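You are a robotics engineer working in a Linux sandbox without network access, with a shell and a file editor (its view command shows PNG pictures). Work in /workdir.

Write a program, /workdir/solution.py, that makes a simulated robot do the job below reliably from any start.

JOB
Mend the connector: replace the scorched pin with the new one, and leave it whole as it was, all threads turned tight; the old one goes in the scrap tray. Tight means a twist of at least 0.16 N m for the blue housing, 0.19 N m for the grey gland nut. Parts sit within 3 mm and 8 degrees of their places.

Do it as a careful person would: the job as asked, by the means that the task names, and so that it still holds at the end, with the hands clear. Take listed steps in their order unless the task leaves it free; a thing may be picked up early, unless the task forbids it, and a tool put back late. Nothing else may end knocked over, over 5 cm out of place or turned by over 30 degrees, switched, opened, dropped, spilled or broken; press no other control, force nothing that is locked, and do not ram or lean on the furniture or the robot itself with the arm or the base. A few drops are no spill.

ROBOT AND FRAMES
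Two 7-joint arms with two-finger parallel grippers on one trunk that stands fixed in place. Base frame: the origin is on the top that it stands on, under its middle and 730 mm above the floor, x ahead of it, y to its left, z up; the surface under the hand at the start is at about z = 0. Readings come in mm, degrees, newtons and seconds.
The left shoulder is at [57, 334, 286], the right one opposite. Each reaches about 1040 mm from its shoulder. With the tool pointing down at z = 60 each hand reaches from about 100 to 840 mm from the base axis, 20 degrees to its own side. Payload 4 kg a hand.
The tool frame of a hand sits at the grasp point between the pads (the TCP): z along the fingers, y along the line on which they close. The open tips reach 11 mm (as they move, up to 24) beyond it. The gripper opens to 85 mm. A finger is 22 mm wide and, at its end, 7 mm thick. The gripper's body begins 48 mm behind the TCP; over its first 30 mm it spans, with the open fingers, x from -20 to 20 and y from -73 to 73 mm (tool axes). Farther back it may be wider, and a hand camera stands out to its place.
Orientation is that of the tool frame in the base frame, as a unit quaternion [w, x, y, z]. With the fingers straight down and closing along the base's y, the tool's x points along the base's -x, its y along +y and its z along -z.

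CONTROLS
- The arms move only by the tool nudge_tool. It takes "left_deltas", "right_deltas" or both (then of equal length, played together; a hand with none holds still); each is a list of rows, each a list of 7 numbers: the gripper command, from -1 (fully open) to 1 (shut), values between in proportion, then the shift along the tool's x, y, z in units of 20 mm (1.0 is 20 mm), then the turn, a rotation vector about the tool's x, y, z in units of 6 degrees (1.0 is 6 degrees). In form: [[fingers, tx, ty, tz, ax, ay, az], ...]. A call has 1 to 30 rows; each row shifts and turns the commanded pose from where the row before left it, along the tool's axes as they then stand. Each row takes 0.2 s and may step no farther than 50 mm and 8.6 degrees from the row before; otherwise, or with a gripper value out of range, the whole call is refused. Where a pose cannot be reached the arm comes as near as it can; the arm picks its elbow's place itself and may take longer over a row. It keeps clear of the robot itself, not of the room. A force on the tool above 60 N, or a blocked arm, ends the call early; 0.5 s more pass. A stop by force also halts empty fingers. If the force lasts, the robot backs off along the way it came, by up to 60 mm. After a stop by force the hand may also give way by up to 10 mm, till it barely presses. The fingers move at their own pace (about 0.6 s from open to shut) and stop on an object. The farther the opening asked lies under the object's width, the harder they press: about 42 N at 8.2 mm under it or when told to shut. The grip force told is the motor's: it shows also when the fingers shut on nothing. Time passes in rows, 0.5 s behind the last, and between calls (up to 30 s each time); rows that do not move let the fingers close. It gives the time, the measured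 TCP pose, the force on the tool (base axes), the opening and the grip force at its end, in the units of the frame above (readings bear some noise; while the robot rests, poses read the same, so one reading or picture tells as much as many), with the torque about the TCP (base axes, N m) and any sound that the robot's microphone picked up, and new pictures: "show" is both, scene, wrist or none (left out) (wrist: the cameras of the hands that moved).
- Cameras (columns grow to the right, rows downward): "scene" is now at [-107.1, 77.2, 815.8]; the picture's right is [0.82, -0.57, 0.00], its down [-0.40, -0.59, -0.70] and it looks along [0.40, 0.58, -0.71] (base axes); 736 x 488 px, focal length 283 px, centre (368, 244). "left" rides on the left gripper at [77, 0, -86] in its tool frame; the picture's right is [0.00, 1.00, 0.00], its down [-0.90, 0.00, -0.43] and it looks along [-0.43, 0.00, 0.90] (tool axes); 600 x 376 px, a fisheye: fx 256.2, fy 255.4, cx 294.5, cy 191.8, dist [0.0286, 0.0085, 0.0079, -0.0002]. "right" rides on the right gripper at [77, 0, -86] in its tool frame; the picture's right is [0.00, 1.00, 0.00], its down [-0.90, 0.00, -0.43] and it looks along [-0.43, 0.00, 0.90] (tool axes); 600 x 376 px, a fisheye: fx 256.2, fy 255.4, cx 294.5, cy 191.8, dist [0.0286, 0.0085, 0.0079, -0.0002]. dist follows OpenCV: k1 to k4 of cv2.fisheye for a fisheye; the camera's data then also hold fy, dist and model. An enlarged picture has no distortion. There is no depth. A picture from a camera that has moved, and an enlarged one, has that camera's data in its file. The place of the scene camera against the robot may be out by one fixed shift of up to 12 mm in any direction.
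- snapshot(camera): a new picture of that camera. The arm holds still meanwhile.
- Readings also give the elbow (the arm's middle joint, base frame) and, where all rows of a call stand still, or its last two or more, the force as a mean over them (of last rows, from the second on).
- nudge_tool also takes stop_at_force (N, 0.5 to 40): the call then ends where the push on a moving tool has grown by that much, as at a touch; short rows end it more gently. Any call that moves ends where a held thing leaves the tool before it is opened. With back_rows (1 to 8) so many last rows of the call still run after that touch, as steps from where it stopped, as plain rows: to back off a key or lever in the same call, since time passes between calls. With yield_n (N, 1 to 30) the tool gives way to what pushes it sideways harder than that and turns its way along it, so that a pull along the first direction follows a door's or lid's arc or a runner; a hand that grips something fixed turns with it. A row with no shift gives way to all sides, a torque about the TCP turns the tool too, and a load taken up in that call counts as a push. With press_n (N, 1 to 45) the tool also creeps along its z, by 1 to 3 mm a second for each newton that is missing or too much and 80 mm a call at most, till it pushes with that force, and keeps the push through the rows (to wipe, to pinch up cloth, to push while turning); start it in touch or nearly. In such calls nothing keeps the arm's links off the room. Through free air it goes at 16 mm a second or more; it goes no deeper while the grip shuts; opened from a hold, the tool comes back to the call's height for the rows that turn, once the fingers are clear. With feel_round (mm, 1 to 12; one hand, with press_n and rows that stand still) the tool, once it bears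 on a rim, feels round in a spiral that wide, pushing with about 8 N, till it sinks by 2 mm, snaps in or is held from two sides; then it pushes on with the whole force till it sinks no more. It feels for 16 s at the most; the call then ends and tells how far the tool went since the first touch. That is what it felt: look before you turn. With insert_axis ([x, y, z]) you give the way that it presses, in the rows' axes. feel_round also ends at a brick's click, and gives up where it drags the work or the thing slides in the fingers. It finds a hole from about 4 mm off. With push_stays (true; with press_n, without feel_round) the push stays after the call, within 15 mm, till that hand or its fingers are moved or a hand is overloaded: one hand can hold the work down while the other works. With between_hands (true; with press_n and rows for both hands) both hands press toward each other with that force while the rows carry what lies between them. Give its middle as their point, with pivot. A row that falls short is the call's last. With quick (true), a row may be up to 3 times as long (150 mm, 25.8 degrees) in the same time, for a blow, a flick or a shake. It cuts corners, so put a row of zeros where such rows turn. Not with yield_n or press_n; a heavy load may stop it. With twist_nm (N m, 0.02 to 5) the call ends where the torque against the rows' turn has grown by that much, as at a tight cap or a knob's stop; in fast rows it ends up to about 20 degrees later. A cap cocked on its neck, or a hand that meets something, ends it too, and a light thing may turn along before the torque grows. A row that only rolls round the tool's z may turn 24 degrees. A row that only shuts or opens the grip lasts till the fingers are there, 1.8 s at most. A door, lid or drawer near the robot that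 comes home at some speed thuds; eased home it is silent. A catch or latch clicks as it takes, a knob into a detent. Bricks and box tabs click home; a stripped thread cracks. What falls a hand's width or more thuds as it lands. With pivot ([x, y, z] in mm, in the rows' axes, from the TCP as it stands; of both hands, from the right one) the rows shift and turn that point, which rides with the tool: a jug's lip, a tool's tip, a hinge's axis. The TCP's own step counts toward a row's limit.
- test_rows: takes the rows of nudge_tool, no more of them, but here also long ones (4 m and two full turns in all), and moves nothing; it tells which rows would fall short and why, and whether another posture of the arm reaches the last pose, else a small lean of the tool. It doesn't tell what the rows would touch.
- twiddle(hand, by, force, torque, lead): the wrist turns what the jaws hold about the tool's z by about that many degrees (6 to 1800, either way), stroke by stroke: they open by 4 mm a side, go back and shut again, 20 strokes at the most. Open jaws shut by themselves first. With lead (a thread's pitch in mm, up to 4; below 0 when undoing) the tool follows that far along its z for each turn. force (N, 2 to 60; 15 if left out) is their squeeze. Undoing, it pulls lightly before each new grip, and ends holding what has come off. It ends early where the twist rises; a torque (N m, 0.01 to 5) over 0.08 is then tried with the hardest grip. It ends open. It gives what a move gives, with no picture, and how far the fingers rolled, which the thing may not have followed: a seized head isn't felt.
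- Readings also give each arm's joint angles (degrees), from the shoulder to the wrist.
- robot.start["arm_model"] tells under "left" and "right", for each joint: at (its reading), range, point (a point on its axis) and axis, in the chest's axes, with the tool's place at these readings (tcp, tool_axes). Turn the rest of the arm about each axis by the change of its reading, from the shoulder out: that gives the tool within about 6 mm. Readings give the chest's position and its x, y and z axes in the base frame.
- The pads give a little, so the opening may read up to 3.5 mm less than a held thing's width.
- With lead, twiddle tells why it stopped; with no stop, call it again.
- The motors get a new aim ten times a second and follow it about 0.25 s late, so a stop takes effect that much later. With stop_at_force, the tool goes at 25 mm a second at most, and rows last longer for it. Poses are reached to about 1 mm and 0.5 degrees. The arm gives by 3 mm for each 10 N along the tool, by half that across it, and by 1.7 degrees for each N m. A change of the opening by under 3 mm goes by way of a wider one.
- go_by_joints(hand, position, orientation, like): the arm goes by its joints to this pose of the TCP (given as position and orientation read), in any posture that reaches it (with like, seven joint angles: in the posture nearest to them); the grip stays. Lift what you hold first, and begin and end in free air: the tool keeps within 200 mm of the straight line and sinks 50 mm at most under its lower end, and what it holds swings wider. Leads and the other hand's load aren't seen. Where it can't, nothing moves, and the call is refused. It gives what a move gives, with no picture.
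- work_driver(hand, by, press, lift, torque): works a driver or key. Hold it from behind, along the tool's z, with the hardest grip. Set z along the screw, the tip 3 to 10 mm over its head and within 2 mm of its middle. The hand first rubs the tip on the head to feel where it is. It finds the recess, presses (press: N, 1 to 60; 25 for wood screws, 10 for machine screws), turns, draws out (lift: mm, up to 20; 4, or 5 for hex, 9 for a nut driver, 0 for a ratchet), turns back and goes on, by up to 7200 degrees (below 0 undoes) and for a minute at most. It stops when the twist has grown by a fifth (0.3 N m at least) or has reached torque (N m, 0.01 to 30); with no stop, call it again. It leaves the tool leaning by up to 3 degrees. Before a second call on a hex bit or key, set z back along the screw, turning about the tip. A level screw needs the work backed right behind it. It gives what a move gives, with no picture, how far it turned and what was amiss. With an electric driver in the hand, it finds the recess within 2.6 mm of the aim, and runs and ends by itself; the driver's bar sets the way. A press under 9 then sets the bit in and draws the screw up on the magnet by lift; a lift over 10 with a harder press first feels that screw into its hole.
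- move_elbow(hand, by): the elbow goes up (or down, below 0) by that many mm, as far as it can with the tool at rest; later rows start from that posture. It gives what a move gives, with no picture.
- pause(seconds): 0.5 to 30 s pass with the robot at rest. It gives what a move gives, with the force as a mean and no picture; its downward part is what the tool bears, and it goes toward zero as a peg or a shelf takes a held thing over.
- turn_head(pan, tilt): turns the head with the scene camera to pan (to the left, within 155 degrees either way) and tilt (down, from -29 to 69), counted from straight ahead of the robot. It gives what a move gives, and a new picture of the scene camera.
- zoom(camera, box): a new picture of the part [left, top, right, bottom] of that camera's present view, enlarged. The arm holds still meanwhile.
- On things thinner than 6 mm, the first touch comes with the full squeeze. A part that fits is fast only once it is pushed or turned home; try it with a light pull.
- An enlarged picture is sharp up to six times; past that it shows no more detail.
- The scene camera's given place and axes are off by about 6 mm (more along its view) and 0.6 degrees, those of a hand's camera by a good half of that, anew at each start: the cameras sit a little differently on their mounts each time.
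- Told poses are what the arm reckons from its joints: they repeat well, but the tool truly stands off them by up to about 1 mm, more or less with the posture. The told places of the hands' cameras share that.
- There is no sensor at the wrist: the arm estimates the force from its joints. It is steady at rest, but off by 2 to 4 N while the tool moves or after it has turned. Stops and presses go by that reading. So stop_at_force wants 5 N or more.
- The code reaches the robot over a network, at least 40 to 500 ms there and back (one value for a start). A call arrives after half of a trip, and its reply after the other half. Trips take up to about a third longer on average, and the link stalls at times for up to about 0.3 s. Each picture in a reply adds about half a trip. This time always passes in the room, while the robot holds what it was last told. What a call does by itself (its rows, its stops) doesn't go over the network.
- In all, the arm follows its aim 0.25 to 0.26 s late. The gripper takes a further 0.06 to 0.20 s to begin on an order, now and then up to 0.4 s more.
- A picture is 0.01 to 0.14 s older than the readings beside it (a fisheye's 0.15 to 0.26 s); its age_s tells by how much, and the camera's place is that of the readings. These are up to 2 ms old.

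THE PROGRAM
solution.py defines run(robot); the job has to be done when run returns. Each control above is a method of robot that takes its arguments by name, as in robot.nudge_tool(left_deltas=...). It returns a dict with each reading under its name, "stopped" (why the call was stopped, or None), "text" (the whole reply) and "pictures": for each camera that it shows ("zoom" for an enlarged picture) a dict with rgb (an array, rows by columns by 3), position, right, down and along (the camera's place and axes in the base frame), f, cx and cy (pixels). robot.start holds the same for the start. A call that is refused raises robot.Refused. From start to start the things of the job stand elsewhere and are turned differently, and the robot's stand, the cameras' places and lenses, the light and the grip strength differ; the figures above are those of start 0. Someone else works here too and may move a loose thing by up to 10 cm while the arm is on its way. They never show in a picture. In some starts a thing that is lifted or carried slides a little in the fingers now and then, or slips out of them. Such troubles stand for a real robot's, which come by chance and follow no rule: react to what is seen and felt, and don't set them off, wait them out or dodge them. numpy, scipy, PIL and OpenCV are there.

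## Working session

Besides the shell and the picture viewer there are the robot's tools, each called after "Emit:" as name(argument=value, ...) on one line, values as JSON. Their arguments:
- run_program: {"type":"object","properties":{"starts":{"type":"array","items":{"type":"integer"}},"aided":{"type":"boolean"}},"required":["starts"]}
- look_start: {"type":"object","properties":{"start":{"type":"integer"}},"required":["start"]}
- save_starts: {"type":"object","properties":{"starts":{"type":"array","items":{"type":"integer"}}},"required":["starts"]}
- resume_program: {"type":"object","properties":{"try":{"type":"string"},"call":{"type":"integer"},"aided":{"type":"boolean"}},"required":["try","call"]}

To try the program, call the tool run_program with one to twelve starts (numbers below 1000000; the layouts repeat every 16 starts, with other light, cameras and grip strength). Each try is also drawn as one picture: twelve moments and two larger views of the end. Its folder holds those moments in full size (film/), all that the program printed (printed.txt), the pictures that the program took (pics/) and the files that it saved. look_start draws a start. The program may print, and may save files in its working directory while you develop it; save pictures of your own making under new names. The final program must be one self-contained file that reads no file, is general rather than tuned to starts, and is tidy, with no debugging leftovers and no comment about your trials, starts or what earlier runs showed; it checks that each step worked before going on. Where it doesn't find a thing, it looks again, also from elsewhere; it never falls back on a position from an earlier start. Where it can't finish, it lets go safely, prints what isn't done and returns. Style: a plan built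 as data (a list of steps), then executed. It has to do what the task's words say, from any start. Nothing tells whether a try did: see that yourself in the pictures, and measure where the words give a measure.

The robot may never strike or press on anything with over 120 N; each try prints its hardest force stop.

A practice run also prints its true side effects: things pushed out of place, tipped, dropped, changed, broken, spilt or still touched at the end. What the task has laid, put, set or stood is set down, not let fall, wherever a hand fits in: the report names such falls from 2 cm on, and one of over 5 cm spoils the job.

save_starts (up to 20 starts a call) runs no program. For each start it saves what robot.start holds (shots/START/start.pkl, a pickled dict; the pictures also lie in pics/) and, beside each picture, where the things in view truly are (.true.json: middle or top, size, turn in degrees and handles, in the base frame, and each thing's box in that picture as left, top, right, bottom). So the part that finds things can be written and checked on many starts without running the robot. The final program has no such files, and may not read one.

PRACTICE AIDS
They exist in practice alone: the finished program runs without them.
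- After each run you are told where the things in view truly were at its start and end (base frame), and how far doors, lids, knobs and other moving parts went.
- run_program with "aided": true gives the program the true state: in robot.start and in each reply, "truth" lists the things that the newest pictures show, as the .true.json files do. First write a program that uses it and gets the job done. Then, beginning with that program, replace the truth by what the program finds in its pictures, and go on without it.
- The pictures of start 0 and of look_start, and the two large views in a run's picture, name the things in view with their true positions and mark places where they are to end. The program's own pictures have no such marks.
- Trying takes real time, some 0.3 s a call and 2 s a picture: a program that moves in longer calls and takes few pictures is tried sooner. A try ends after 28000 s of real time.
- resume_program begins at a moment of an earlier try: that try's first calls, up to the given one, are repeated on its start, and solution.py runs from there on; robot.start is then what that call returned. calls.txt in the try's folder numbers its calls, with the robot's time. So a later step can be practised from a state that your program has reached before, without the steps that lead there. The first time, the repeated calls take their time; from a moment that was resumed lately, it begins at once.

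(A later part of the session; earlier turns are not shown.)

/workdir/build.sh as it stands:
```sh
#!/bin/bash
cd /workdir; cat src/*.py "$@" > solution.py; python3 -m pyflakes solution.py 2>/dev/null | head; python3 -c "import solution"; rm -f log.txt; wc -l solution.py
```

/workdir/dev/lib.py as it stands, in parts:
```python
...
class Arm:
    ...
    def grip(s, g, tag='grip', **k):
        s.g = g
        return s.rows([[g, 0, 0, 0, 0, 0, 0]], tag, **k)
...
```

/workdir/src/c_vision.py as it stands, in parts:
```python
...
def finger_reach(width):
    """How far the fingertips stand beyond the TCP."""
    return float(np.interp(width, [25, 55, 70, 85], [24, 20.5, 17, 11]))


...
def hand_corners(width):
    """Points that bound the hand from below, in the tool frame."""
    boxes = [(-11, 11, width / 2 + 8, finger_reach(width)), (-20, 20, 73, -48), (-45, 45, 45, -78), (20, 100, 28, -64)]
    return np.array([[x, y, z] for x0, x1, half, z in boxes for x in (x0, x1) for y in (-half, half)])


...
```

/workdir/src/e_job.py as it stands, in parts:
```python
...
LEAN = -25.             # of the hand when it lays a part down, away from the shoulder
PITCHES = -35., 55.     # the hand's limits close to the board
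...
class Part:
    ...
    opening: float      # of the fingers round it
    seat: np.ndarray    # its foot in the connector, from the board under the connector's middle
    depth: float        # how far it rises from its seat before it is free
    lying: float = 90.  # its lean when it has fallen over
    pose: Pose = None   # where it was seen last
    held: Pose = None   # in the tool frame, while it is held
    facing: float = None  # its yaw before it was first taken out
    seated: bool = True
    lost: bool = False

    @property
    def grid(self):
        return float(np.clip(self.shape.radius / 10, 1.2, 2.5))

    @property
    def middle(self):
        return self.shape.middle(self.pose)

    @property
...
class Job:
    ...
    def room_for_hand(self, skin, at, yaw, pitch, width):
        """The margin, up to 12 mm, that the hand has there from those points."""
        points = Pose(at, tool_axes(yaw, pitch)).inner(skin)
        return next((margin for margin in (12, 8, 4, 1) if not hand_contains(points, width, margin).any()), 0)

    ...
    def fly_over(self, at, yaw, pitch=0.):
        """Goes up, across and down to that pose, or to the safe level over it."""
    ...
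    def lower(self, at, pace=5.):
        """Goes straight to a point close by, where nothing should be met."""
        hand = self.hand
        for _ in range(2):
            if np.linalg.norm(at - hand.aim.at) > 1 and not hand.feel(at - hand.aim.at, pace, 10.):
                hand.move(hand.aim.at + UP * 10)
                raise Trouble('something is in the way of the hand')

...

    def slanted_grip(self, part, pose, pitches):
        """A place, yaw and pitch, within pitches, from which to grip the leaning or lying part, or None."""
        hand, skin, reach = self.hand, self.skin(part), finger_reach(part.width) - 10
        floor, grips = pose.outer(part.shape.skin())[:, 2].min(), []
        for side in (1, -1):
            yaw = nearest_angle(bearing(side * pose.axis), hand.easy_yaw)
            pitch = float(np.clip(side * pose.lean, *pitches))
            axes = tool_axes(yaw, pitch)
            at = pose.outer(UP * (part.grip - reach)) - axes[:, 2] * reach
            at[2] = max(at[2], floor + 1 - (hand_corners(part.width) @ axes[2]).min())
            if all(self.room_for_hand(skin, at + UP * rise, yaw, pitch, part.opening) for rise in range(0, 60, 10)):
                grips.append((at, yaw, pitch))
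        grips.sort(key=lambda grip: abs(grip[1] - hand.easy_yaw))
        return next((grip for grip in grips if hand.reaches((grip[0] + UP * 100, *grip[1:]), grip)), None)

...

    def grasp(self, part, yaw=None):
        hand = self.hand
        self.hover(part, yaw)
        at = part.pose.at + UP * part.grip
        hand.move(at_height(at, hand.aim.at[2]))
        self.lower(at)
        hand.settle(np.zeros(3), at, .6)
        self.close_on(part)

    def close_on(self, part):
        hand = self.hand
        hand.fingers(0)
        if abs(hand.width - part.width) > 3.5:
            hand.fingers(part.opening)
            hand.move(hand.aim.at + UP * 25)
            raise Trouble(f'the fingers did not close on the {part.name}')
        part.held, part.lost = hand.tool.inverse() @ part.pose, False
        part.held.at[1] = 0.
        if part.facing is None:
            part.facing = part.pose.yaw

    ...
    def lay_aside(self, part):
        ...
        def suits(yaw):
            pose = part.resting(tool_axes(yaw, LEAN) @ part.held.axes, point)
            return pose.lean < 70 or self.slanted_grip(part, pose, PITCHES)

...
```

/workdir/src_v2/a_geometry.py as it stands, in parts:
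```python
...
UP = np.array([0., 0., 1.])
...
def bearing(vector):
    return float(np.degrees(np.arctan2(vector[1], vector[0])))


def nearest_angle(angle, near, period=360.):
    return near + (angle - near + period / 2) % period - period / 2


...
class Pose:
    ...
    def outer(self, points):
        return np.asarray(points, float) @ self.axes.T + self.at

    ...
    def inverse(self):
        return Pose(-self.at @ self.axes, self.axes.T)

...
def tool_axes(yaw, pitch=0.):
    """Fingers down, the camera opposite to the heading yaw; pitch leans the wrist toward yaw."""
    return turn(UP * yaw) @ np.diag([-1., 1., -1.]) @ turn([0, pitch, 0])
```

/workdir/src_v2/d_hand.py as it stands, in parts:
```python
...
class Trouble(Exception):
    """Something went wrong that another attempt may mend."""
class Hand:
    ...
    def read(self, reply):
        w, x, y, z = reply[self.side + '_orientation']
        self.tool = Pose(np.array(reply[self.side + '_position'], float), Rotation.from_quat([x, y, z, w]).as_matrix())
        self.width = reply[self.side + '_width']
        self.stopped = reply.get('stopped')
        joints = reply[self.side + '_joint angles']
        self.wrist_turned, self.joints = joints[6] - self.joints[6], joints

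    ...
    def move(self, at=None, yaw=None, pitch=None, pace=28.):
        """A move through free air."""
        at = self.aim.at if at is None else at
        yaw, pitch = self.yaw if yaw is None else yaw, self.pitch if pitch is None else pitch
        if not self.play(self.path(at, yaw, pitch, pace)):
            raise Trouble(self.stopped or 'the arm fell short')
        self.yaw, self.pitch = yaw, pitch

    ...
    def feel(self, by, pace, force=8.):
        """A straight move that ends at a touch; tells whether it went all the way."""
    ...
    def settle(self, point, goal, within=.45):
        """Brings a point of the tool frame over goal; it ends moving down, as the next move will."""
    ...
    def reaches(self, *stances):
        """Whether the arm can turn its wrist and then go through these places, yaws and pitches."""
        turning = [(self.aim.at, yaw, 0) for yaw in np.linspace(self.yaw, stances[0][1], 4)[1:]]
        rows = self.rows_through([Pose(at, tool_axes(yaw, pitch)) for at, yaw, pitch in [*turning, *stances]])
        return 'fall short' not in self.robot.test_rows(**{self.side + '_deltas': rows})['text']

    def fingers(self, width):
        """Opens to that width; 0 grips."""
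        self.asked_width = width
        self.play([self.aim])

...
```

```bash
cd /workdir && python3 - <<'EOF'
p='src/e_job.py'; s=open(p).read()
a=s.index('    def slanted_grip(self'); b=s.index('    def grasp(self')
s=s[:a]+'''    def slanted_grips(self, part, pose, pitches):
        """Places, yaws and pitches, within pitches, from which the hand can grip the leaning or lying part."""
        hand, skin, reach = self.hand, self.skin(part), finger_reach(part.width) - 10
        floor, grips = pose.outer(part.shape.skin())[:, 2].min(), []
        for side in (1, -1):
            yaw = nearest_angle(bearing(side * pose.axis), hand.easy_yaw)
            pitch = float(np.clip(side * pose.lean, *pitches))
            axes = tool_axes(yaw, pitch)
            at = pose.outer(UP * (part.grip - reach)) - axes[:, 2] * reach
            at[2] = max(at[2], floor + 1 - (hand_corners(part.width) @ axes[2]).min())
            if all(self.room_for_hand(skin, at + UP * rise, yaw, pitch, part.opening) for rise in range(0, 60, 10)):
                grips.append((at, yaw, pitch))
        grips.sort(key=lambda grip: abs(grip[1] - hand.easy_yaw))
        return [grip for grip in grips if hand.reaches((grip[0] + UP * 100, *grip[1:]), grip)]

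    def grasp_fallen(self, part):
        """Grips a part that is not upright: so that it can be stood up, or else so that it can be laid elsewhere."""
        hand = self.hand
        to_stand = part is not self.old_pin or part.pose.lean < 35
        grips = [grip for pitches in [PITCHES] * to_stand + [(0, 0)] for grip in self.slanted_grips(part, part.pose, pitches)]
        if not grips:
            part.lost = True
            raise Trouble(f'the {part.name} lies where the hand cannot get at it')
        at, yaw, pitch = grips[part.misses % len(grips)]
        hand.fingers(part.opening)
        self.fly_over(at + UP * 40, yaw, pitch)
        part.lost, part.misses = True, part.misses + 1
        self.lower(at + UP * 8)
        hand.settle(np.zeros(3), at, .6)
        if not hand.feel(-UP * (9.5 if part.pose.lean > 60 and part.width < 20 else 8), 2., 6.):
            hand.move(hand.tool.at + UP * .5)
        self.close_on(part)

'''+s[b:]
s=s.replace("        part.held, part.lost = hand.tool.inverse() @ part.pose, False\n","        part.held, part.lost, part.misses = hand.tool.inverse() @ part.pose, False, 0\n")
s=s.replace("    lost: bool = False\n","    lost: bool = False\n    misses: int = 0     # failed tries at gripping it where it has fallen\n")
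s=s.replace("self.slanted_grip(part, pose, PITCHES)","self.slanted_grips(part, pose, PITCHES)")
open(p,'w').write(s)
EOF
grep -n "slanted_grip" src/e_job.py
```

```text
332:    def slanted_grips(self, part, pose, pitches):
351:        grips = [grip for pitches in [PITCHES] * to_stand + [(0, 0)] for grip in self.slanted_grips(part, part.pose, pitches)]
482:            return pose.lean < 70 or self.slanted_grips(part, pose, PITCHES)
```

```bash
cd /workdir && python3 - <<'EOF'
p='src/e_job.py'; s=open(p).read()
s=s.replace("""        to_stand = part is not self.old_pin or part.pose.lean < 35
        grips = [grip for pitches in [PITCHES] * to_stand + [(0, 0)] for grip in self.slanted_grips(part, part.pose, pitches)]
""","""        ranges = [PITCHES] * (part is not self.old_pin or part.pose.lean < 35) + [(LEAN, LEAN), (0, 0)]
        grips = [grip for pitches in ranges for grip in self.slanted_grips(part, part.pose, pitches)]
""")
open(p,'w').write(s)
EOF
sed -i "s/^_SLIP = .*/_SLIP = dict(p=1., low=50, high=80, kick=7, only=[('scorched pin', True), ('new pin', False)])/" dev/faults.py; ./build.sh dev/wrap.py dev/faults.py
```

```text
1545 solution.py
```

Emit:
run_program(starts=[1,2,3,4], aided=true)

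```text
start 1: the program ran to its end; ended at 516 s after 291 calls; force stops 0; side effects: none; picture: runs/029_start1/film.png
truly, at the start (base frame, mm): new pin middle [354.0, 424.0, 43.0], turned -135.0 degrees; black cord clamp middle [400.0, 548.0, 119.0], turned -135.0 degrees; blue shroud middle [399.0, 548.0, 49.0], turned -135.0 degrees; blue housing middle [400.0, 548.0, 105.0], turned -135.0 degrees; grey gland nut middle [400.0, 548.0, 143.0], turned -135.0 degrees; scrap top [251.0, 470.0, 14.0], turned -135.0 degrees; steel holder middle [400.0, 548.0, 28.0], turned -135.0 degrees; repair work board middle [400.0, 548.0, 20.0], turned -135.0 degrees; scrap tray middle [251.0, 470.0, 21.0], turned -135.0 degrees; black skirt ring middle [509.0, 431.0, 14.0], turned -135.0 degrees; brass lamp shell middle [460.0, 382.0, 13.0], turned -135.0 degrees; blue switch module middle [417.0, 332.0, 13.0], turned -135.0 degrees; switch bar leaflet middle [513.0, -103.0, 133.0], turned -135.0 degrees; grey back box middle [346.0, 64.0, 13.0], turned -135.0 degrees; white outlet module middle [375.0, 290.0, 11.0], turned -135.0 degrees; black skirt ring middle [562.0, 378.0, 14.0], turned -135.0 degrees
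truly, at the end (base frame, mm): new pin middle [404.0, 560.0, 63.0], turned -121.0 degrees; blue pin middle [387.0, 545.0, 63.0], turned -138.0 degrees; green pin middle [408.0, 538.0, 63.0], turned -139.0 degrees; red pin keeper middle [400.0, 547.0, 92.0], turned -140.0 degrees; black cord clamp middle [400.0, 547.0, 119.0], turned -138.0 degrees; blue shroud middle [399.0, 548.0, 49.0], turned -138.0 degrees; blue housing middle [399.0, 548.0, 105.0], turned 152.0 degrees; grey gland nut middle [399.0, 548.0, 143.0], turned 152.0 degrees; scorched pin middle [248.0, 472.0, 19.0], turned 151.0 degrees; scrap top [250.0, 468.0, 14.0], turned -135.0 degrees; steel holder middle [399.0, 548.0, 28.0], turned -138.0 degrees; repair work board middle [399.0, 548.0, 20.0], turned -135.0 degrees; black skirt ring middle [509.0, 431.0, 14.0], turned -135.0 degrees; scrap tray middle [250.0, 468.0, 21.0], turned -135.0 degrees; brass lamp shell middle [460.0, 382.0, 13.0], turned -135.0 degrees; blue switch module middle [417.0, 332.0, 13.0], turned -135.0 degrees
FAULT slip ('scorched pin', True) 68
lay the scorched pin in the scrap tray: the scorched pin slipped out of the fingers
FAULT slip ('new pin', False) 51
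put in the new pin: the new pin slipped out of the fingers
The connector is mended and the scorched pin lies in the scrap tray.

start 2: the program ran to its end; ended at 1084 s after 460 calls; force stops 0; side effects: none; picture: runs/029_start2/film.png
truly, at the start (base frame, mm): new pin middle [354.0, 495.0, 43.0], turned -135.0 degrees; blue shroud middle [399.0, 619.0, 49.0], turned -135.0 degrees; blue housing middle [400.0, 619.0, 105.0], turned -135.0 degrees; grey gland nut middle [400.0, 619.0, 143.0], turned -135.0 degrees; scrap top [251.0, 541.0, 14.0], turned -135.0 degrees; switch bar leaflet middle [513.0, -32.0, 133.0], turned -135.0 degrees; frame rest middle [410.0, 71.0, 5.0], turned -135.0 degrees; white face plate middle [332.0, -7.0, 15.0], turned -135.0 degrees; black grid middle [488.0, 148.0, 15.0], turned -135.0 degrees; steel holder middle [400.0, 619.0, 28.0], turned -135.0 degrees; grey back box middle [347.0, 134.0, 13.0], turned -135.0 degrees; scrap tray middle [251.0, 541.0, 21.0], turned -135.0 degrees; repair work board middle [400.0, 619.0, 20.0], turned -135.0 degrees; brass lamp shell middle [460.0, 452.0, 13.0], turned -135.0 degrees; blue switch module middle [417.0, 403.0, 13.0], turned -135.0 degrees; black skirt ring middle [509.0, 502.0, 14.0], turned -135.0 degrees
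truly, at the end (base frame, mm): new pin middle [378.0, 539.0, 15.0], turned -110.0 degrees; blue pin middle [386.0, 615.0, 63.0], turned -135.0 degrees; green pin middle [408.0, 609.0, 63.0], turned -135.0 degrees; red pin keeper middle [517.0, 633.0, 24.0], turned -135.0 degrees; white liner middle [415.0, 735.0, 25.0], turned -150.0 degrees; black cord clamp middle [415.0, 735.0, 46.0], turned -150.0 degrees; blue shroud middle [399.0, 619.0, 49.0], turned -135.0 degrees; blue housing middle [501.0, 720.0, 49.0], turned 155.0 degrees; grey gland nut middle [501.0, 720.0, 87.0], turned 155.0 degrees; scorched pin middle [252.0, 541.0, 19.0], turned 151.0 degrees; scrap top [250.0, 540.0, 14.0], turned -135.0 degrees; steel holder middle [399.0, 619.0, 28.0], turned -135.0 degrees; switch bar leaflet middle [513.0, -32.0, 133.0], turned -135.0 degrees; repair work board middle [399.0, 619.0, 20.0], turned -135.0 degrees; scrap tray middle [250.0, 540.0, 21.0], turned -135.0 degrees; brass lamp shell middle [460.0, 452.0, 13.0], turned -135.0 degrees
FAULT slip ('scorched pin', True) 63
lay the scorched pin in the scrap tray: the scorched pin slipped out of the fingers
FAULT slip ('new pin', False) 54
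put in the new pin: the new pin slipped out of the fingers
put in the new pin: the fingers did not close on the new pin
put in the new pin: the new pin is not to be seen
put in the new pin: the fingers did not close on the new pin
put in the new pin: the new pin is not to be seen
put in the new pin: the new pin is not to be seen
put in the new pin: the new pin is not to be seen
put in the new pin: the new pin is not to be seen
Not done: put in the new pin; put back the pin keeper; put back the liner with the cord clamp; put back the housing; screw the housing tight; screw the gland nut tight

start 3: the program ran to its end; ended at 1029 s after 407 calls; force stops 0; side effects: none; picture: runs/029_start3/film.png
truly, at the start (base frame, mm): new pin middle [354.0, 424.0, 43.0], turned -135.0 degrees; black cord clamp middle [400.0, 548.0, 119.0], turned -135.0 degrees; blue shroud middle [399.0, 548.0, 49.0], turned -135.0 degrees; blue housing middle [400.0, 548.0, 105.0], turned -135.0 degrees; grey gland nut middle [400.0, 548.0, 143.0], turned -135.0 degrees; scrap top [251.0, 470.0, 14.0], turned -135.0 degrees; switch bar leaflet middle [513.0, -103.0, 133.0], turned -135.0 degrees; grey back box middle [346.0, 64.0, 13.0], turned -135.0 degrees; frame rest middle [410.0, 0.0, 5.0], turned -135.0 degrees; black grid middle [488.0, 78.0, 15.0], turned -135.0 degrees; steel holder middle [400.0, 548.0, 28.0], turned -135.0 degrees; black skirt ring middle [509.0, 431.0, 14.0], turned -135.0 degrees; white face plate middle [332.0, -78.0, 15.0], turned -135.0 degrees; brass lamp shell middle [460.0, 382.0, 13.0], turned -135.0 degrees; repair work board middle [400.0, 548.0, 20.0], turned -135.0 degrees; blue switch module middle [417.0, 332.0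, 13.0], turned -135.0 degrees
truly, at the end (base frame, mm): new pin middle [330.0, 395.0, 45.0], turned -177.0 degrees; blue pin middle [387.0, 544.0, 63.0], turned -135.0 degrees; green pin middle [409.0, 538.0, 63.0], turned -135.0 degrees; red pin keeper middle [511.0, 547.0, 24.0], turned -135.0 degrees; white liner middle [430.0, 658.0, 25.0], turned -149.0 degrees; black cord clamp middle [430.0, 658.0, 46.0], turned -149.0 degrees; blue shroud middle [400.0, 548.0, 49.0], turned -135.0 degrees; blue housing middle [517.0, 638.0, 49.0], turned 152.0 degrees; grey gland nut middle [517.0, 638.0, 87.0], turned 152.0 degrees; scorched pin middle [250.0, 471.0, 19.0], turned 155.0 degrees; scrap top [250.0, 469.0, 14.0], turned -135.0 degrees; blue switch module middle [417.0, 332.0, 13.0], turned -135.0 degrees; scrap tray middle [250.0, 469.0, 21.0], turned -135.0 degrees; white outlet module middle [375.0, 290.0, 11.0], turned -135.0 degrees; brass lamp shell middle [460.0, 382.0, 13.0], turned -135.0 degrees; steel holder middle [400.0, 548.0, 28.0], turned -135.0 degrees
FAULT slip ('scorched pin', True) 74
lay the scorched pin in the scrap tray: the scorched pin slipped out of the fingers
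FAULT slip ('new pin', False) 77
put in the new pin: the new pin slipped out of the fingers
put in the new pin: the new pin is not to be seen
put in the new pin: the new pin lies where the hand cannot get at it
put in the new pin: the new pin lies where the hand cannot get at it
put in the new pin: the new pin is not to be seen
put in the new pin: the new pin lies where the hand cannot get at it
put in the new pin: the new pin is not to be seen
put in the new pin: the new pin lies where the hand cannot get at it
Not done: put in the new pin; put back the pin keeper; put back the liner with the cord clamp; put back the housing; screw the housing tight; screw the gland nut tight

start 4: the program ran to its end; ended at 1291 s after 476 calls; force stops 0; side effects: sb blue was pushed out of place; picture: runs/029_start4/film.png
truly, at the start (base frame, mm): new pin middle [354.0, 424.0, 43.0], turned -135.0 degrees; black cord clamp middle [400.0, 548.0, 119.0], turned -135.0 degrees; blue shroud middle [399.0, 548.0, 49.0], turned -135.0 degrees; blue housing middle [400.0, 548.0, 105.0], turned -135.0 degrees; grey gland nut middle [400.0, 548.0, 143.0], turned -135.0 degrees; scrap top [251.0, 470.0, 14.0], turned -135.0 degrees; switch bar leaflet middle [513.0, -103.0, 133.0], turned -135.0 degrees; grey back box middle [346.0, 64.0, 13.0], turned -135.0 degrees; frame rest middle [410.0, 0.0, 5.0], turned -135.0 degrees; black grid middle [488.0, 78.0, 15.0], turned -135.0 degrees; white face plate middle [332.0, -78.0, 15.0], turned -135.0 degrees; steel holder middle [400.0, 548.0, 28.0], turned -135.0 degrees; repair work board middle [400.0, 548.0, 20.0], turned -135.0 degrees; black skirt ring middle [509.0, 431.0, 14.0], turned -135.0 degrees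; cream dimmer knob middle [247.0, -71.0, 8.0], turned -135.0 degrees; red switch module middle [481.0, 184.0, 13.0], turned -135.0 degrees
truly, at the end (base frame, mm): new pin middle [432.0, 382.0, 5.0], turned 29.0 degrees; blue pin middle [388.0, 544.0, 63.0], turned -135.0 degrees; green pin middle [409.0, 539.0, 63.0], turned -135.0 degrees; red pin keeper middle [516.0, 560.0, 24.0], turned -134.0 degrees; white liner middle [422.0, 666.0, 25.0], turned -150.0 degrees; black cord clamp middle [422.0, 666.0, 46.0], turned -150.0 degrees; blue shroud middle [400.0, 548.0, 49.0], turned -135.0 degrees; blue housing middle [509.0, 648.0, 49.0], turned 156.0 degrees; grey gland nut middle [509.0, 648.0, 87.0], turned 156.0 degrees; scorched pin middle [252.0, 473.0, 19.0], turned 147.0 degrees; scrap top [251.0, 470.0, 14.0], turned -135.0 degrees; brass lamp shell middle [461.0, 379.0, 13.0], turned -137.0 degrees; blue switch module middle [438.0, 287.0, 13.0], turned 168.0 degrees; brass lamp shell middle [513.0, 329.0, 13.0], turned -135.0 degrees; black pilot module middle [470.0, 279.0, 14.0], turned -135.0 degrees; black skirt ring middle [509.0, 431.0, 14.0], turned -135.0 degrees
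FAULT slip ('scorched pin', True) 67
lay the scorched pin in the scrap tray: the scorched pin slipped out of the fingers
FAULT slip ('new pin', False) 60
put in the new pin: the new pin slipped out of the fingers
put in the new pin: the new pin is not to be seen
put in the new pin: the new pin lies where the hand cannot get at it
put in the new pin: the new pin is not to be seen
put in the new pin: the new pin is not to be seen
put in the new pin: the new pin is not to be seen
put in the new pin: the new pin is not to be seen
put in the new pin: something is in the way of the hand
Not done: put in the new pin; put back the pin keeper; put back the liner with the cord clamp; put back the housing; screw the housing tight; screw the gland nut tight
```

```bash
cd /workdir && for s in 1 2 3 4; do echo == $s; grep -n "FAULT\|SUSPECTS\|LOCATE\|PRINT\|T new pin\|T scorched\|fit NEW_PIN\|fit OLD_PIN" runs/029_start$s/log.txt | awk '/FAULT/{f=1} f' | cut -c1-260 | head -42; done
```

```text
== 1
161:FAULT slip ('scorched pin', True) 68 [-1.2, -3.3, 0.0] 0
162:      T scorched pin [398.0, 561.0, 105.0] -136.0 0 [74.0, 136.0]
165:PRINT lay the scorched pin in the scrap tray: the scorched pin slipped out of the fingers
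171:   SUSPECTS OLD_PIN 8 q=0.81 mid=[396.8, 559.9, 103.9] lean=0 way=123 | q=0.79 mid=[395.4, 558.9, 100.1] lean=0 way=136 | q=0.42 mid=[400.2, 558.6, 74.5] lean=3 way=96 1s
173:      fit OLD_PIN x1 q=0.96 at=[397.0, 559.7, 74.0] yaw=-0.0 lean=0.4 hand=[-0.4, -0.9, 149.3]
176:   LOCATE OLD_PIN q=0.94 mid=[397.6, 560.6, 105.6] lean=1 way=141
181:      fit OLD_PIN x2 q=0.94 at=[397.1, 560.9, 74.6] yaw=-0.4 lean=0.0 hand=[2.3, 0.0, 97.0]
185:      T scorched pin [397.0, 561.0, 118.0] -136.0 1 [87.0, 149.0]
188:      T scorched pin [397.0, 561.0, 137.0] -136.0 1 [106.0, 168.0]
189:      fit OLD_PIN x1 q=0.95 at=[396.7, 560.6, 87.2] yaw=-0.5 lean=0.9 hand=[0.8, 0.2, 71.4]
191:      T scorched pin [249.0, 452.0, 141.0] -137.0 25 [110.0, 173.0]
195:      fit OLD_PIN x1 q=0.99 at=[246.0, 439.5, 113.6] yaw=-0.2 lean=25.9 hand=[0.8, 0.1, 71.4]
197:      T scorched pin [242.0, 455.0, 121.0] -157.0 25 [90.0, 153.0]
199:      T scorched pin [241.0, 455.0, 46.0] -157.0 25 [15.0, 78.0]
201:      T scorched pin [251.0, 470.0, 23.0] 169.0 77 [9.0, 38.0]
203:      T scorched pin [252.0, 470.0, 19.0] 155.0 86 [9.0, 29.0]
205:      T scorched pin [248.0, 473.0, 19.0] 151.0 86 [10.0, 29.0]
214:      fit NEW_PIN x2 q=0.96 at=[352.9, 423.2, 11.9] yaw=0.0 lean=0.0 hand=[1.3, 0.4, 103.5]
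218:FAULT slip ('new pin', False) 51 [1.7, 1.9, 0.0] 0
219:      T new pin [353.0, 424.0, 43.0] -115.0 0 [12.0, 74.0]
222:PRINT put in the new pin: the new pin slipped out of the fingers
228:   SUSPECTS NEW_PIN 8 q=0.78 mid=[352.5, 422.9, 43.2] lean=1 way=73 | q=0.74 mid=[353.9, 424.0, 48.8] lean=1 way=82 | q=0.70 mid=[355.0, 424.9, 53.9] lean=1 way=68 0s
230:      fit NEW_PIN x1 q=0.93 at=[352.6, 422.6, 12.8] yaw=-0.0 lean=0.6 hand=[-1.3, -1.7, 210.7]
233:   LOCATE NEW_PIN q=0.91 mid=[353.9, 423.9, 44.6] lean=1 way=141
237:      fit NEW_PIN x2 q=0.96 at=[352.9, 424.9, 13.5] yaw=0.0 lean=0.0 hand=[2.5, -1.9, 97.9]
242:      T new pin [353.0, 424.0, 82.0] -115.0 0 [51.0, 113.0]
245:      T new pin [353.0, 424.0, 136.0] -115.0 0 [105.0, 167.0]
246:      fit NEW_PIN x1 q=0.95 at=[352.5, 423.9, 51.5] yaw=0.0 lean=0.2 hand=[-0.1, -0.2, 72.6]
248:      T new pin [403.0, 559.0, 137.0] -115.0 1 [105.0, 168.0]
251:      fit NEW_PIN x1 q=0.93 at=[402.9, 559.1, 106.0] yaw=0.1 lean=0.0 hand=[-0.2, -0.2, 72.8]
254:      T new pin [403.0, 559.0, 108.0] -115.0 1 [77.0, 139.0]
257:      T new pin [403.0, 560.0, 63.0] -117.0 2 [32.0, 95.0]
260:      T new pin [403.0, 561.0, 115.0] -117.0 2 [84.0, 146.0]
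261:      fit NEW_PIN x1 q=0.92 at=[403.2, 561.2, 32.8] yaw=0.1 lean=1.6 hand=[1.6, -0.1, 72.7]
264:      T new pin [404.0, 559.0, 114.0] -117.0 1 [83.0, 145.0]
265:      fit NEW_PIN x1 q=0.93 at=[403.5, 562.3, 84.0] yaw=0.1 lean=1.0 hand=[1.7, -0.4, 72.7]
268:      T new pin [403.0, 559.0, 109.0] -117.0 1 [78.0, 140.0]
270:      T new pin [403.0, 560.0, 63.0] -117.0 1 [32.0, 94.0]
273:      fit NEW_PIN x1 q=0.92 at=[403.1, 560.1, 32.3] yaw=0.1 lean=0.0 hand=[1.8, -0.3, 72.8]
278:      fit NEW_PIN x2 q=0.99 at=[402.4, 559.6, 32.2] yaw=-0.3 lean=0.0 hand=[1.9, -1.4, 98.6]
427:      T new pin [404.0, 560.0, 63.0] -121.0 0 [32.0, 94.0]
449:PRINT The connector is mended and the scorched pin lies in the scrap tray.
== 2
158:FAULT slip ('scorched pin', True) 63 [-0.1, 0.0, 0.0] 0
159:      T scorched pin [402.0, 631.0, 63.0] -144.0 0 [32.0, 94.0]
162:PRINT lay the scorched pin in the scrap tray: the scorched pin slipped out of the fingers
168:   SUSPECTS OLD_PIN 8 q=0.89 mid=[401.7, 630.3, 61.8] lean=1 way=-116 | q=0.68 mid=[402.7, 631.5, 67.5] lean=0 way=-17 | q=0.58 mid=[404.1, 632.7, 73.6] lean=1 way=53 0s
170:      fit OLD_PIN x1 q=0.97 at=[401.3, 629.7, 30.5] yaw=0.0 lean=0.3 hand=[0.2, -0.5, 193.9]
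173:   LOCATE OLD_PIN q=0.96 mid=[401.8, 630.1, 64.3] lean=0 way=60
178:      fit OLD_PIN x2 q=0.97 at=[402.6, 630.9, 33.2] yaw=-0.5 lean=0.0 hand=[2.2, -0.9, 98.6]
182:      T scorched pin [403.0, 631.0, 117.0] -145.0 0 [86.0, 148.0]
185:      T scorched pin [403.0, 631.0, 138.0] -145.0 0 [107.0, 169.0]
186:      fit OLD_PIN x1 q=0.99 at=[403.2, 629.7, 85.8] yaw=-0.5 lean=0.0 hand=[0.4, -0.2, 73.7]
188:      T scorched pin [255.0, 522.0, 142.0] -138.0 25 [110.0, 174.0]
192:      fit OLD_PIN x1 q=1.00 at=[253.6, 508.0, 113.8] yaw=8.0 lean=24.9 hand=[0.4, -0.2, 73.9]
194:      T scorched pin [241.0, 525.0, 123.0] -165.0 25 [91.0, 154.0]
196:      T scorched pin [242.0, 525.0, 46.0] -165.0 25 [14.0, 77.0]
198:      T scorched pin [252.0, 542.0, 23.0] 160.0 77 [8.0, 39.0]
200:      T scorched pin [252.0, 541.0, 19.0] 151.0 86 [9.0, 29.0]
210:      fit NEW_PIN x2 q=0.95 at=[353.3, 494.1, 11.7] yaw=0.0 lean=0.0 hand=[1.8, -2.0, 103.4]
216:FAULT slip ('new pin', False) 54 [-1.8, -3.4, 0.0] 0
217:      T new pin [380.0, 537.0, 15.0] -106.0 86 [5.0, 25.0]
220:PRINT put in the new pin: the new pin slipped out of the fingers
226:   SUSPECTS NEW_PIN 8 q=0.40 mid=[354.0, 499.0, 54.8] lean=1 way=95 | q=0.37 mid=[353.0, 498.0, 48.7] lean=1 way=108 | q=0.36 mid=[346.8, 493.8, 84.7] lean=2 way=-61 0s
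228:      fit NEW_PIN x1 q=0.26 at=[355.6, 498.1, 23.6] yaw=0.1 lean=2.9 hand=[8.6, -0.5, 199.7]
230:      fit NEW_PIN x1 q=0.29 at=[355.0, 496.7, 17.8] yaw=0.1 lean=3.4 hand=[7.2, -0.1, 205.4]
232:      fit NEW_PIN x1 q=0.31 at=[346.6, 495.5, 53.4] yaw=0.0 lean=2.3 hand=[0.9, -5.3, 169.9]
233:   SUSPECTS NEW_PIN 1 q=0.56 mid=[408.9, 590.7, 38.7] lean=2 way=-74 | q=0.49 mid=[388.2, 590.4, 38.7] lean=1 way=-110 | q=0.45 mid=[399.3, 531.8, 38.9] lean=0 way=-102 1s
235:      fit NEW_PIN x1 q=0.53 at=[407.9, 593.2, 7.8] yaw=0.0 lean=3.3 hand=[114.6, -23.9, 215.5]
237:      fit NEW_PIN x1 q=0.56 at=[389.5, 592.2, 7.8] yaw=-0.0 lean=2.8 hand=[101.8, -37.1, 215.4]
239:      fit NEW_PIN x1 q=0.54 at=[399.9, 530.9, 8.0] yaw=0.0 lean=1.7 hand=[62.6, 11.2, 215.5]
240:   SUSPECTS NEW_PIN 16 q=0.38 mid=[353.4, 509.8, 73.6] lean=19 way=-134 1s
242:      fit NEW_PIN x1 q=0.28 at=[360.6, 517.0, 44.5] yaw=-1.4 lean=19.8 hand=[26.2, -9.0, 178.7]
243:   SUSPECTS NEW_PIN 36 q=0.55 mid=[378.5, 536.8, 14.4] lean=91 way=-20 | q=0.42 mid=[212.7, 496.8, 14.9] lean=90 way=137 | q=0.41 mid=[365.8, 541.1, 13.6] lean=90 way=157 49s
245:      fit NEW_PIN x1 q=0.64 at=[349.6, 547.2, 15.2] yaw=159.6 lean=91.5 hand=[41.7, -37.4, 207.9]
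248:   LOCATE NEW_PIN q=0.88 mid=[379.3, 536.5, 18.9] lean=86 way=-24
260:      T new pin [378.0, 539.0, 15.0] -109.0 86 [5.0, 25.0]
264:PRINT put in the new pin: the fingers did not close on the new pin
271:   SUSPECTS NEW_PIN 16 q=0.43 mid=[352.3, 497.6, 72.2] lean=5 way=119 | q=0.40 mid=[354.3, 500.0, 78.2] lean=5 way=107 | q=0.38 mid=[357.6, 498.5, 84.7] lean=3 way=-61 1s
273:      fit NEW_PIN x1 q=0.28 at=[354.0, 495.6, 41.4] yaw=0.2 lean=4.8 hand=[-46.7, 6.2, 184.1]
275:      fit NEW_PIN x1 q=0.27 at=[355.3, 497.9, 47.4] yaw=0.1 lean=4.6 hand=[-44.0, 5.7, 178.0]
277:      fit NEW_PIN x1 q=0.26 at=[357.1, 500.5, 53.8] yaw=0.0 lean=3.7 hand=[-41.0, 5.3, 171.5]
278:   SUSPECTS NEW_PIN 1 q=0.45 mid=[506.8, 628.3, 39.1] lean=1 way=-141 | q=0.37 mid=[493.9, 503.9, 38.6] lean=1 way=-178 1s
280:      fit NEW_PIN x1 q=0.50 at=[507.6, 628.0, 8.1] yaw=-0.0 lean=0.9 hand=[154.2, 34.5, 217.2]
282:      fit NEW_PIN x1 q=0.38 at=[494.3, 502.8, 7.4] yaw=-0.0 lean=1.1 hand=[51.2, 107.1, 218.1]
== 3
160:FAULT slip ('scorched pin', True) 74 [0.3, -1.0, 0.0] 0
163:PRINT lay the scorched pin in the scrap tray: the scorched pin slipped out of the fingers
169:   SUSPECTS OLD_PIN 8 q=0.82 mid=[402.3, 560.6, 62.3] lean=1 way=-120 | q=0.81 mid=[402.6, 560.8, 67.1] lean=1 way=39 | q=0.66 mid=[404.8, 562.6, 73.3] lean=0 way=97 0s
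171:      fit OLD_PIN x1 q=0.98 at=[402.0, 560.2, 31.5] yaw=0.0 lean=0.3 hand=[0.6, 0.8, 191.4]
174:   LOCATE OLD_PIN q=0.97 mid=[402.2, 560.3, 64.1] lean=0 way=-7
179:      fit OLD_PIN x2 q=0.97 at=[402.6, 560.6, 33.0] yaw=-0.5 lean=0.0 hand=[1.8, 0.4, 97.9]
184:      T scorched pin [403.0, 560.0, 117.0] -134.0 0 [86.0, 148.0]
187:      T scorched pin [403.0, 560.0, 137.0] -134.0 0 [106.0, 168.0]
188:      fit OLD_PIN x1 q=0.96 at=[402.3, 559.9, 86.6] yaw=-0.5 lean=0.7 hand=[0.1, -0.4, 72.3]
190:      T scorched pin [251.0, 452.0, 141.0] -132.0 25 [110.0, 173.0]
194:      fit OLD_PIN x1 q=0.98 at=[247.3, 439.2, 113.7] yaw=2.7 lean=25.2 hand=[0.2, -0.4, 72.2]
196:      T scorched pin [239.0, 456.0, 122.0] -159.0 25 [90.0, 153.0]
198:      T scorched pin [238.0, 456.0, 46.0] -159.0 25 [14.0, 77.0]
200:      T scorched pin [250.0, 471.0, 23.0] -180.0 77 [9.0, 37.0]
202:      T scorched pin [250.0, 471.0, 19.0] 155.0 86 [10.0, 28.0]
212:      fit NEW_PIN x2 q=0.95 at=[352.6, 423.4, 11.7] yaw=0.0 lean=0.0 hand=[1.3, -0.3, 103.7]
217:FAULT slip ('new pin', False) 77 [-2.8, -2.0, 0.0] 0
218:      T new pin [330.0, 395.0, 45.0] -177.0 86 [37.0, 53.0]
221:PRINT put in the new pin: the new pin slipped out of the fingers
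227:   SUSPECTS NEW_PIN 8 q=0.53 mid=[352.2, 424.1, 72.0] lean=2 way=-134 | q=0.51 mid=[348.0, 418.7, 54.6] lean=1 way=148 | q=0.46 mid=[349.5, 420.1, 66.3] lean=2 way=120 1s
229:      fit NEW_PIN x1 q=0.43 at=[353.4, 424.5, 41.5] yaw=-0.1 lean=2.2 hand=[5.0, -0.4, 182.0]
231:      fit NEW_PIN x1 q=0.31 at=[347.0, 418.5, 23.7] yaw=-0.0 lean=0.6 hand=[-3.8, -0.6, 199.8]
233:      fit NEW_PIN x1 q=0.36 at=[348.7, 419.0, 35.4] yaw=-0.0 lean=1.4 hand=[-2.2, 0.3, 188.0]
234:   SUSPECTS NEW_PIN 1 q=0.60 mid=[409.0, 520.4, 38.5] lean=2 way=-57 | q=0.53 mid=[333.5, 393.6, 39.0] lean=1 way=-153 | q=0.39 mid=[385.4, 520.8, 38.7] lean=0 way=-115 1s
236:      fit NEW_PIN x1 q=0.55 at=[408.2, 522.5, 7.5] yaw=-0.0 lean=3.2 hand=[112.3, -33.4, 215.8]
238:      fit NEW_PIN x1 q=0.43 at=[335.5, 395.7, 7.8] yaw=-0.0 lean=3.0 hand=[-27.9, 7.9, 215.7]
240:      fit NEW_PIN x1 q=0.48 at=[384.8, 520.1, 7.7] yaw=-0.0 lean=0.7 hand=[93.8, -47.8, 215.6]
241:   SUSPECTS NEW_PIN 16 q=0.49 mid=[336.1, 407.9, 52.8] lean=20 way=-86 | q=0.48 mid=[342.8, 414.5, 73.4] lean=19 way=-89 | q=0.43 mid=[355.8, 417.2, 74.1] lean=21 way=178 1s
243:      fit NEW_PIN x1 q=0.42 at=[335.1, 420.1, 24.1] yaw=1.2 lean=22.4 hand=[-11.3, -9.9, 199.3]
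245:      fit NEW_PIN x1 q=0.38 at=[342.4, 423.9, 43.9] yaw=0.1 lean=18.3 hand=[-3.4, -7.5, 179.6]
247:      fit NEW_PIN x1 q=0.33 at=[367.9, 417.0, 45.6] yaw=-0.3 lean=22.2 hand=[10.2, 15.0, 177.9]
248:   SUSPECTS NEW_PIN 36 q=0.52 mid=[331.1, 393.2, 15.0] lean=90 way=-123 | q=0.49 mid=[344.0, 409.4, 15.2] lean=90 way=-151 | q=0.48 mid=[336.2, 416.1, 15.5] lean=90 way=-122 41s
250:      fit NEW_PIN x1 q=0.32 at=[348.1, 419.0, 14.9] yaw=-122.5 lean=89.4 hand=[-2.6, -0.2, 208.5]
252:      fit NEW_PIN x1 q=0.33 at=[370.5, 425.8, 15.1] yaw=-147.8 lean=89.7 hand=[18.3, 10.4, 208.4]
254:      fit NEW_PIN x1 q=0.33 at=[352.7, 442.5, 15.2] yaw=-122.4 lean=89.7 hand=[16.9, -13.9, 208.2]
257:   SUSPECTS NEW_PIN 8 q=0.35 mid=[346.5, 422.3, 54.7] lean=1 way=-98 | q=0.35 mid=[347.9, 421.7, 49.0] lean=1 way=-71 0s
259:      fit NEW_PIN x1 q=0.29 at=[346.6, 423.2, 23.6] yaw=-0.0 lean=1.6 hand=[3.2, 1.0, 199.5]
261:      fit NEW_PIN x1 q=0.30 at=[347.8, 422.8, 18.0] yaw=0.0 lean=1.5 hand=[1.9, 0.9, 205.1]
262:   SUSPECTS NEW_PIN 1 q=0.37 mid=[344.3, 424.3, 38.3] lean=1 way=132 | q=0.36 mid=[264.6, 480.7, 38.5] lean=1 way=-45 1s
264:      fit NEW_PIN x1 q=0.31 at=[344.9, 423.8, 7.3] yaw=0.0 lean=0.5 hand=[5.0, 1.2, 215.8]
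266:      fit NEW_PIN x1 q=0.40 at=[261.8, 481.0, 7.9] yaw=0.1 lean=3.8 hand=[100.7, 32.7, 215.4]
267:   SUSPECTS NEW_PIN 16 q=0.42 mid=[337.3, 408.4, 73.5] lean=20 way=136 | q=0.40 mid=[345.7, 410.5, 52.5] lean=19 way=-178 1s
== 4
159:FAULT slip ('scorched pin', True) 67 [-0.4, 4.3, 0.0] 0
160:      T scorched pin [408.0, 558.0, 105.0] -135.0 0 [74.0, 136.0]
163:PRINT lay the scorched pin in the scrap tray: the scorched pin slipped out of the fingers
169:   SUSPECTS OLD_PIN 8 q=0.82 mid=[409.1, 558.2, 104.6] lean=0 way=29 | q=0.80 mid=[408.0, 557.0, 100.2] lean=1 way=-135 | q=0.76 mid=[406.6, 555.5, 94.4] lean=2 way=-133 1s
171:      fit OLD_PIN x1 q=0.96 at=[409.3, 558.1, 74.6] yaw=0.0 lean=0.2 hand=[-2.1, -0.5, 148.9]
174:   LOCATE OLD_PIN q=0.94 mid=[409.5, 558.4, 105.5] lean=0 way=178
179:      fit OLD_PIN x2 q=0.96 at=[409.4, 558.5, 74.5] yaw=0.1 lean=0.0 hand=[0.2, -1.3, 98.0]
185:      T scorched pin [409.0, 558.0, 117.0] -135.0 1 [86.0, 148.0]
188:      T scorched pin [409.0, 558.0, 137.0] -135.0 1 [106.0, 169.0]
189:      fit OLD_PIN x1 q=0.94 at=[410.2, 558.4, 87.0] yaw=0.1 lean=0.9 hand=[-0.9, -0.6, 72.0]
191:      T scorched pin [252.0, 451.0, 141.0] -133.0 25 [110.0, 173.0]
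195:      fit OLD_PIN x1 q=0.97 at=[250.9, 439.8, 113.9] yaw=3.6 lean=25.3 hand=[-1.0, -0.5, 72.1]
197:      T scorched pin [241.0, 456.0, 122.0] -160.0 25 [90.0, 153.0]
199:      T scorched pin [241.0, 455.0, 45.0] -160.0 25 [14.0, 77.0]
201:      T scorched pin [241.0, 458.0, 46.0] -160.0 25 [14.0, 77.0]
203:      T scorched pin [252.0, 473.0, 24.0] 157.0 76 [8.0, 39.0]
205:      T scorched pin [252.0, 473.0, 19.0] 147.0 86 [9.0, 29.0]
215:      fit NEW_PIN x2 q=0.93 at=[355.6, 423.6, 12.0] yaw=0.0 lean=0.0 hand=[-2.0, 0.2, 104.2]
220:FAULT slip ('new pin', False) 60 [-0.1, -5.9, 0.0] 0
221:      T new pin [432.0, 382.0, 5.0] 34.0 86 [-5.0, 15.0]
224:PRINT put in the new pin: the new pin slipped out of the fingers
230:   SUSPECTS NEW_PIN 8 q=0.45 mid=[350.7, 425.2, 85.2] lean=2 way=-49 | q=0.44 mid=[348.3, 419.6, 72.7] lean=3 way=128 | q=0.44 mid=[348.9, 423.3, 79.1] lean=2 way=-53 1s
232:      fit NEW_PIN x1 q=0.28 at=[349.3, 427.3, 54.4] yaw=-0.0 lean=4.1 hand=[-1.5, -1.7, 169.6]
234:      fit NEW_PIN x1 q=0.21 at=[350.8, 417.6, 42.0] yaw=0.2 lean=5.0 hand=[-7.4, 6.1, 182.0]
236:      fit NEW_PIN x1 q=0.27 at=[348.1, 424.4, 48.3] yaw=0.0 lean=2.7 hand=[-4.4, -0.6, 175.7]
237:   SUSPECTS NEW_PIN 1 q=0.55 mid=[411.1, 519.9, 38.9] lean=1 way=-28 | q=0.47 mid=[392.1, 519.4, 39.0] lean=1 way=-150 | q=0.40 mid=[272.5, 520.2, 38.7] lean=1 way=114 1s
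239:      fit NEW_PIN x1 q=0.53 at=[410.4, 521.9, 8.0] yaw=0.0 lean=2.6 hand=[108.7, -24.1, 216.4]
241:      fit NEW_PIN x1 q=0.48 at=[392.2, 520.9, 8.0] yaw=0.1 lean=1.9 hand=[95.3, -36.4, 216.3]
243:      fit NEW_PIN x1 q=0.36 at=[273.7, 519.6, 7.9] yaw=0.0 lean=1.9 hand=[11.7, -120.3, 216.0]
244:   SUSPECTS NEW_PIN 16 q=0.44 mid=[368.9, 440.9, 53.0] lean=21 way=-141 | q=0.36 mid=[340.0, 414.2, 73.7] lean=20 way=42 1s
246:      fit NEW_PIN x1 q=0.33 at=[378.1, 447.7, 24.3] yaw=-4.2 lean=21.8 hand=[33.1, 4.7, 199.8]
248:      fit NEW_PIN x1 q=0.29 at=[331.8, 407.3, 44.7] yaw=-3.0 lean=19.8 hand=[-28.0, -0.3, 179.2]
249:   SUSPECTS NEW_PIN 36 q=0.50 mid=[277.4, 440.2, 15.5] lean=90 way=-130 | q=0.48 mid=[432.7, 386.7, 14.6] lean=91 way=-49 | q=0.44 mid=[212.7, 426.9, 15.9] lean=90 way=132 42s
251:      fit NEW_PIN x1 q=0.40 at=[297.7, 463.2, 15.8] yaw=51.0 lean=90.2 hand=[-12.0, -63.7, 208.1]
253:      fit NEW_PIN x1 q=0.55 at=[412.9, 410.2, 13.6] yaw=-51.7 lean=89.0 hand=[30.6, 55.7, 210.6]
255:      fit NEW_PIN x1 q=0.30 at=[233.8, 403.6, 15.6] yaw=131.9 lean=89.2 hand=[-99.3, -67.8, 207.9]
258:   SUSPECTS NEW_PIN 8  0s
259:   SUSPECTS NEW_PIN 1 q=0.52 mid=[246.8, 415.6, 38.8] lean=2 way=145 | q=0.44 mid=[268.8, 484.0, 38.8] lean=1 way=-38 | q=0.42 mid=[427.3, 380.7, 38.4] lean=1 way=-171 1s
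261:      fit NEW_PIN x1 q=0.48 at=[248.2, 414.9, 7.6] yaw=0.0 lean=2.0 hand=[95.8, -36.3, 216.1]
263:      fit NEW_PIN x1 q=0.37 at=[266.6, 485.1, 7.9] yaw=0.0 lean=3.0 hand=[95.5, 36.3, 216.0]
265:      fit NEW_PIN x1 q=0.47 at=[428.7, 381.2, 7.5] yaw=0.0 lean=3.5 hand=[-87.4, -23.8, 216.6]
266:   SUSPECTS NEW_PIN 16 q=0.48 mid=[340.4, 429.6, 73.6] lean=20 way=91 | q=0.39 mid=[350.4, 427.9, 52.2] lean=19 way=-179 | q=0.38 mid=[342.5, 430.4, 52.5] lean=20 way=47 1s
```

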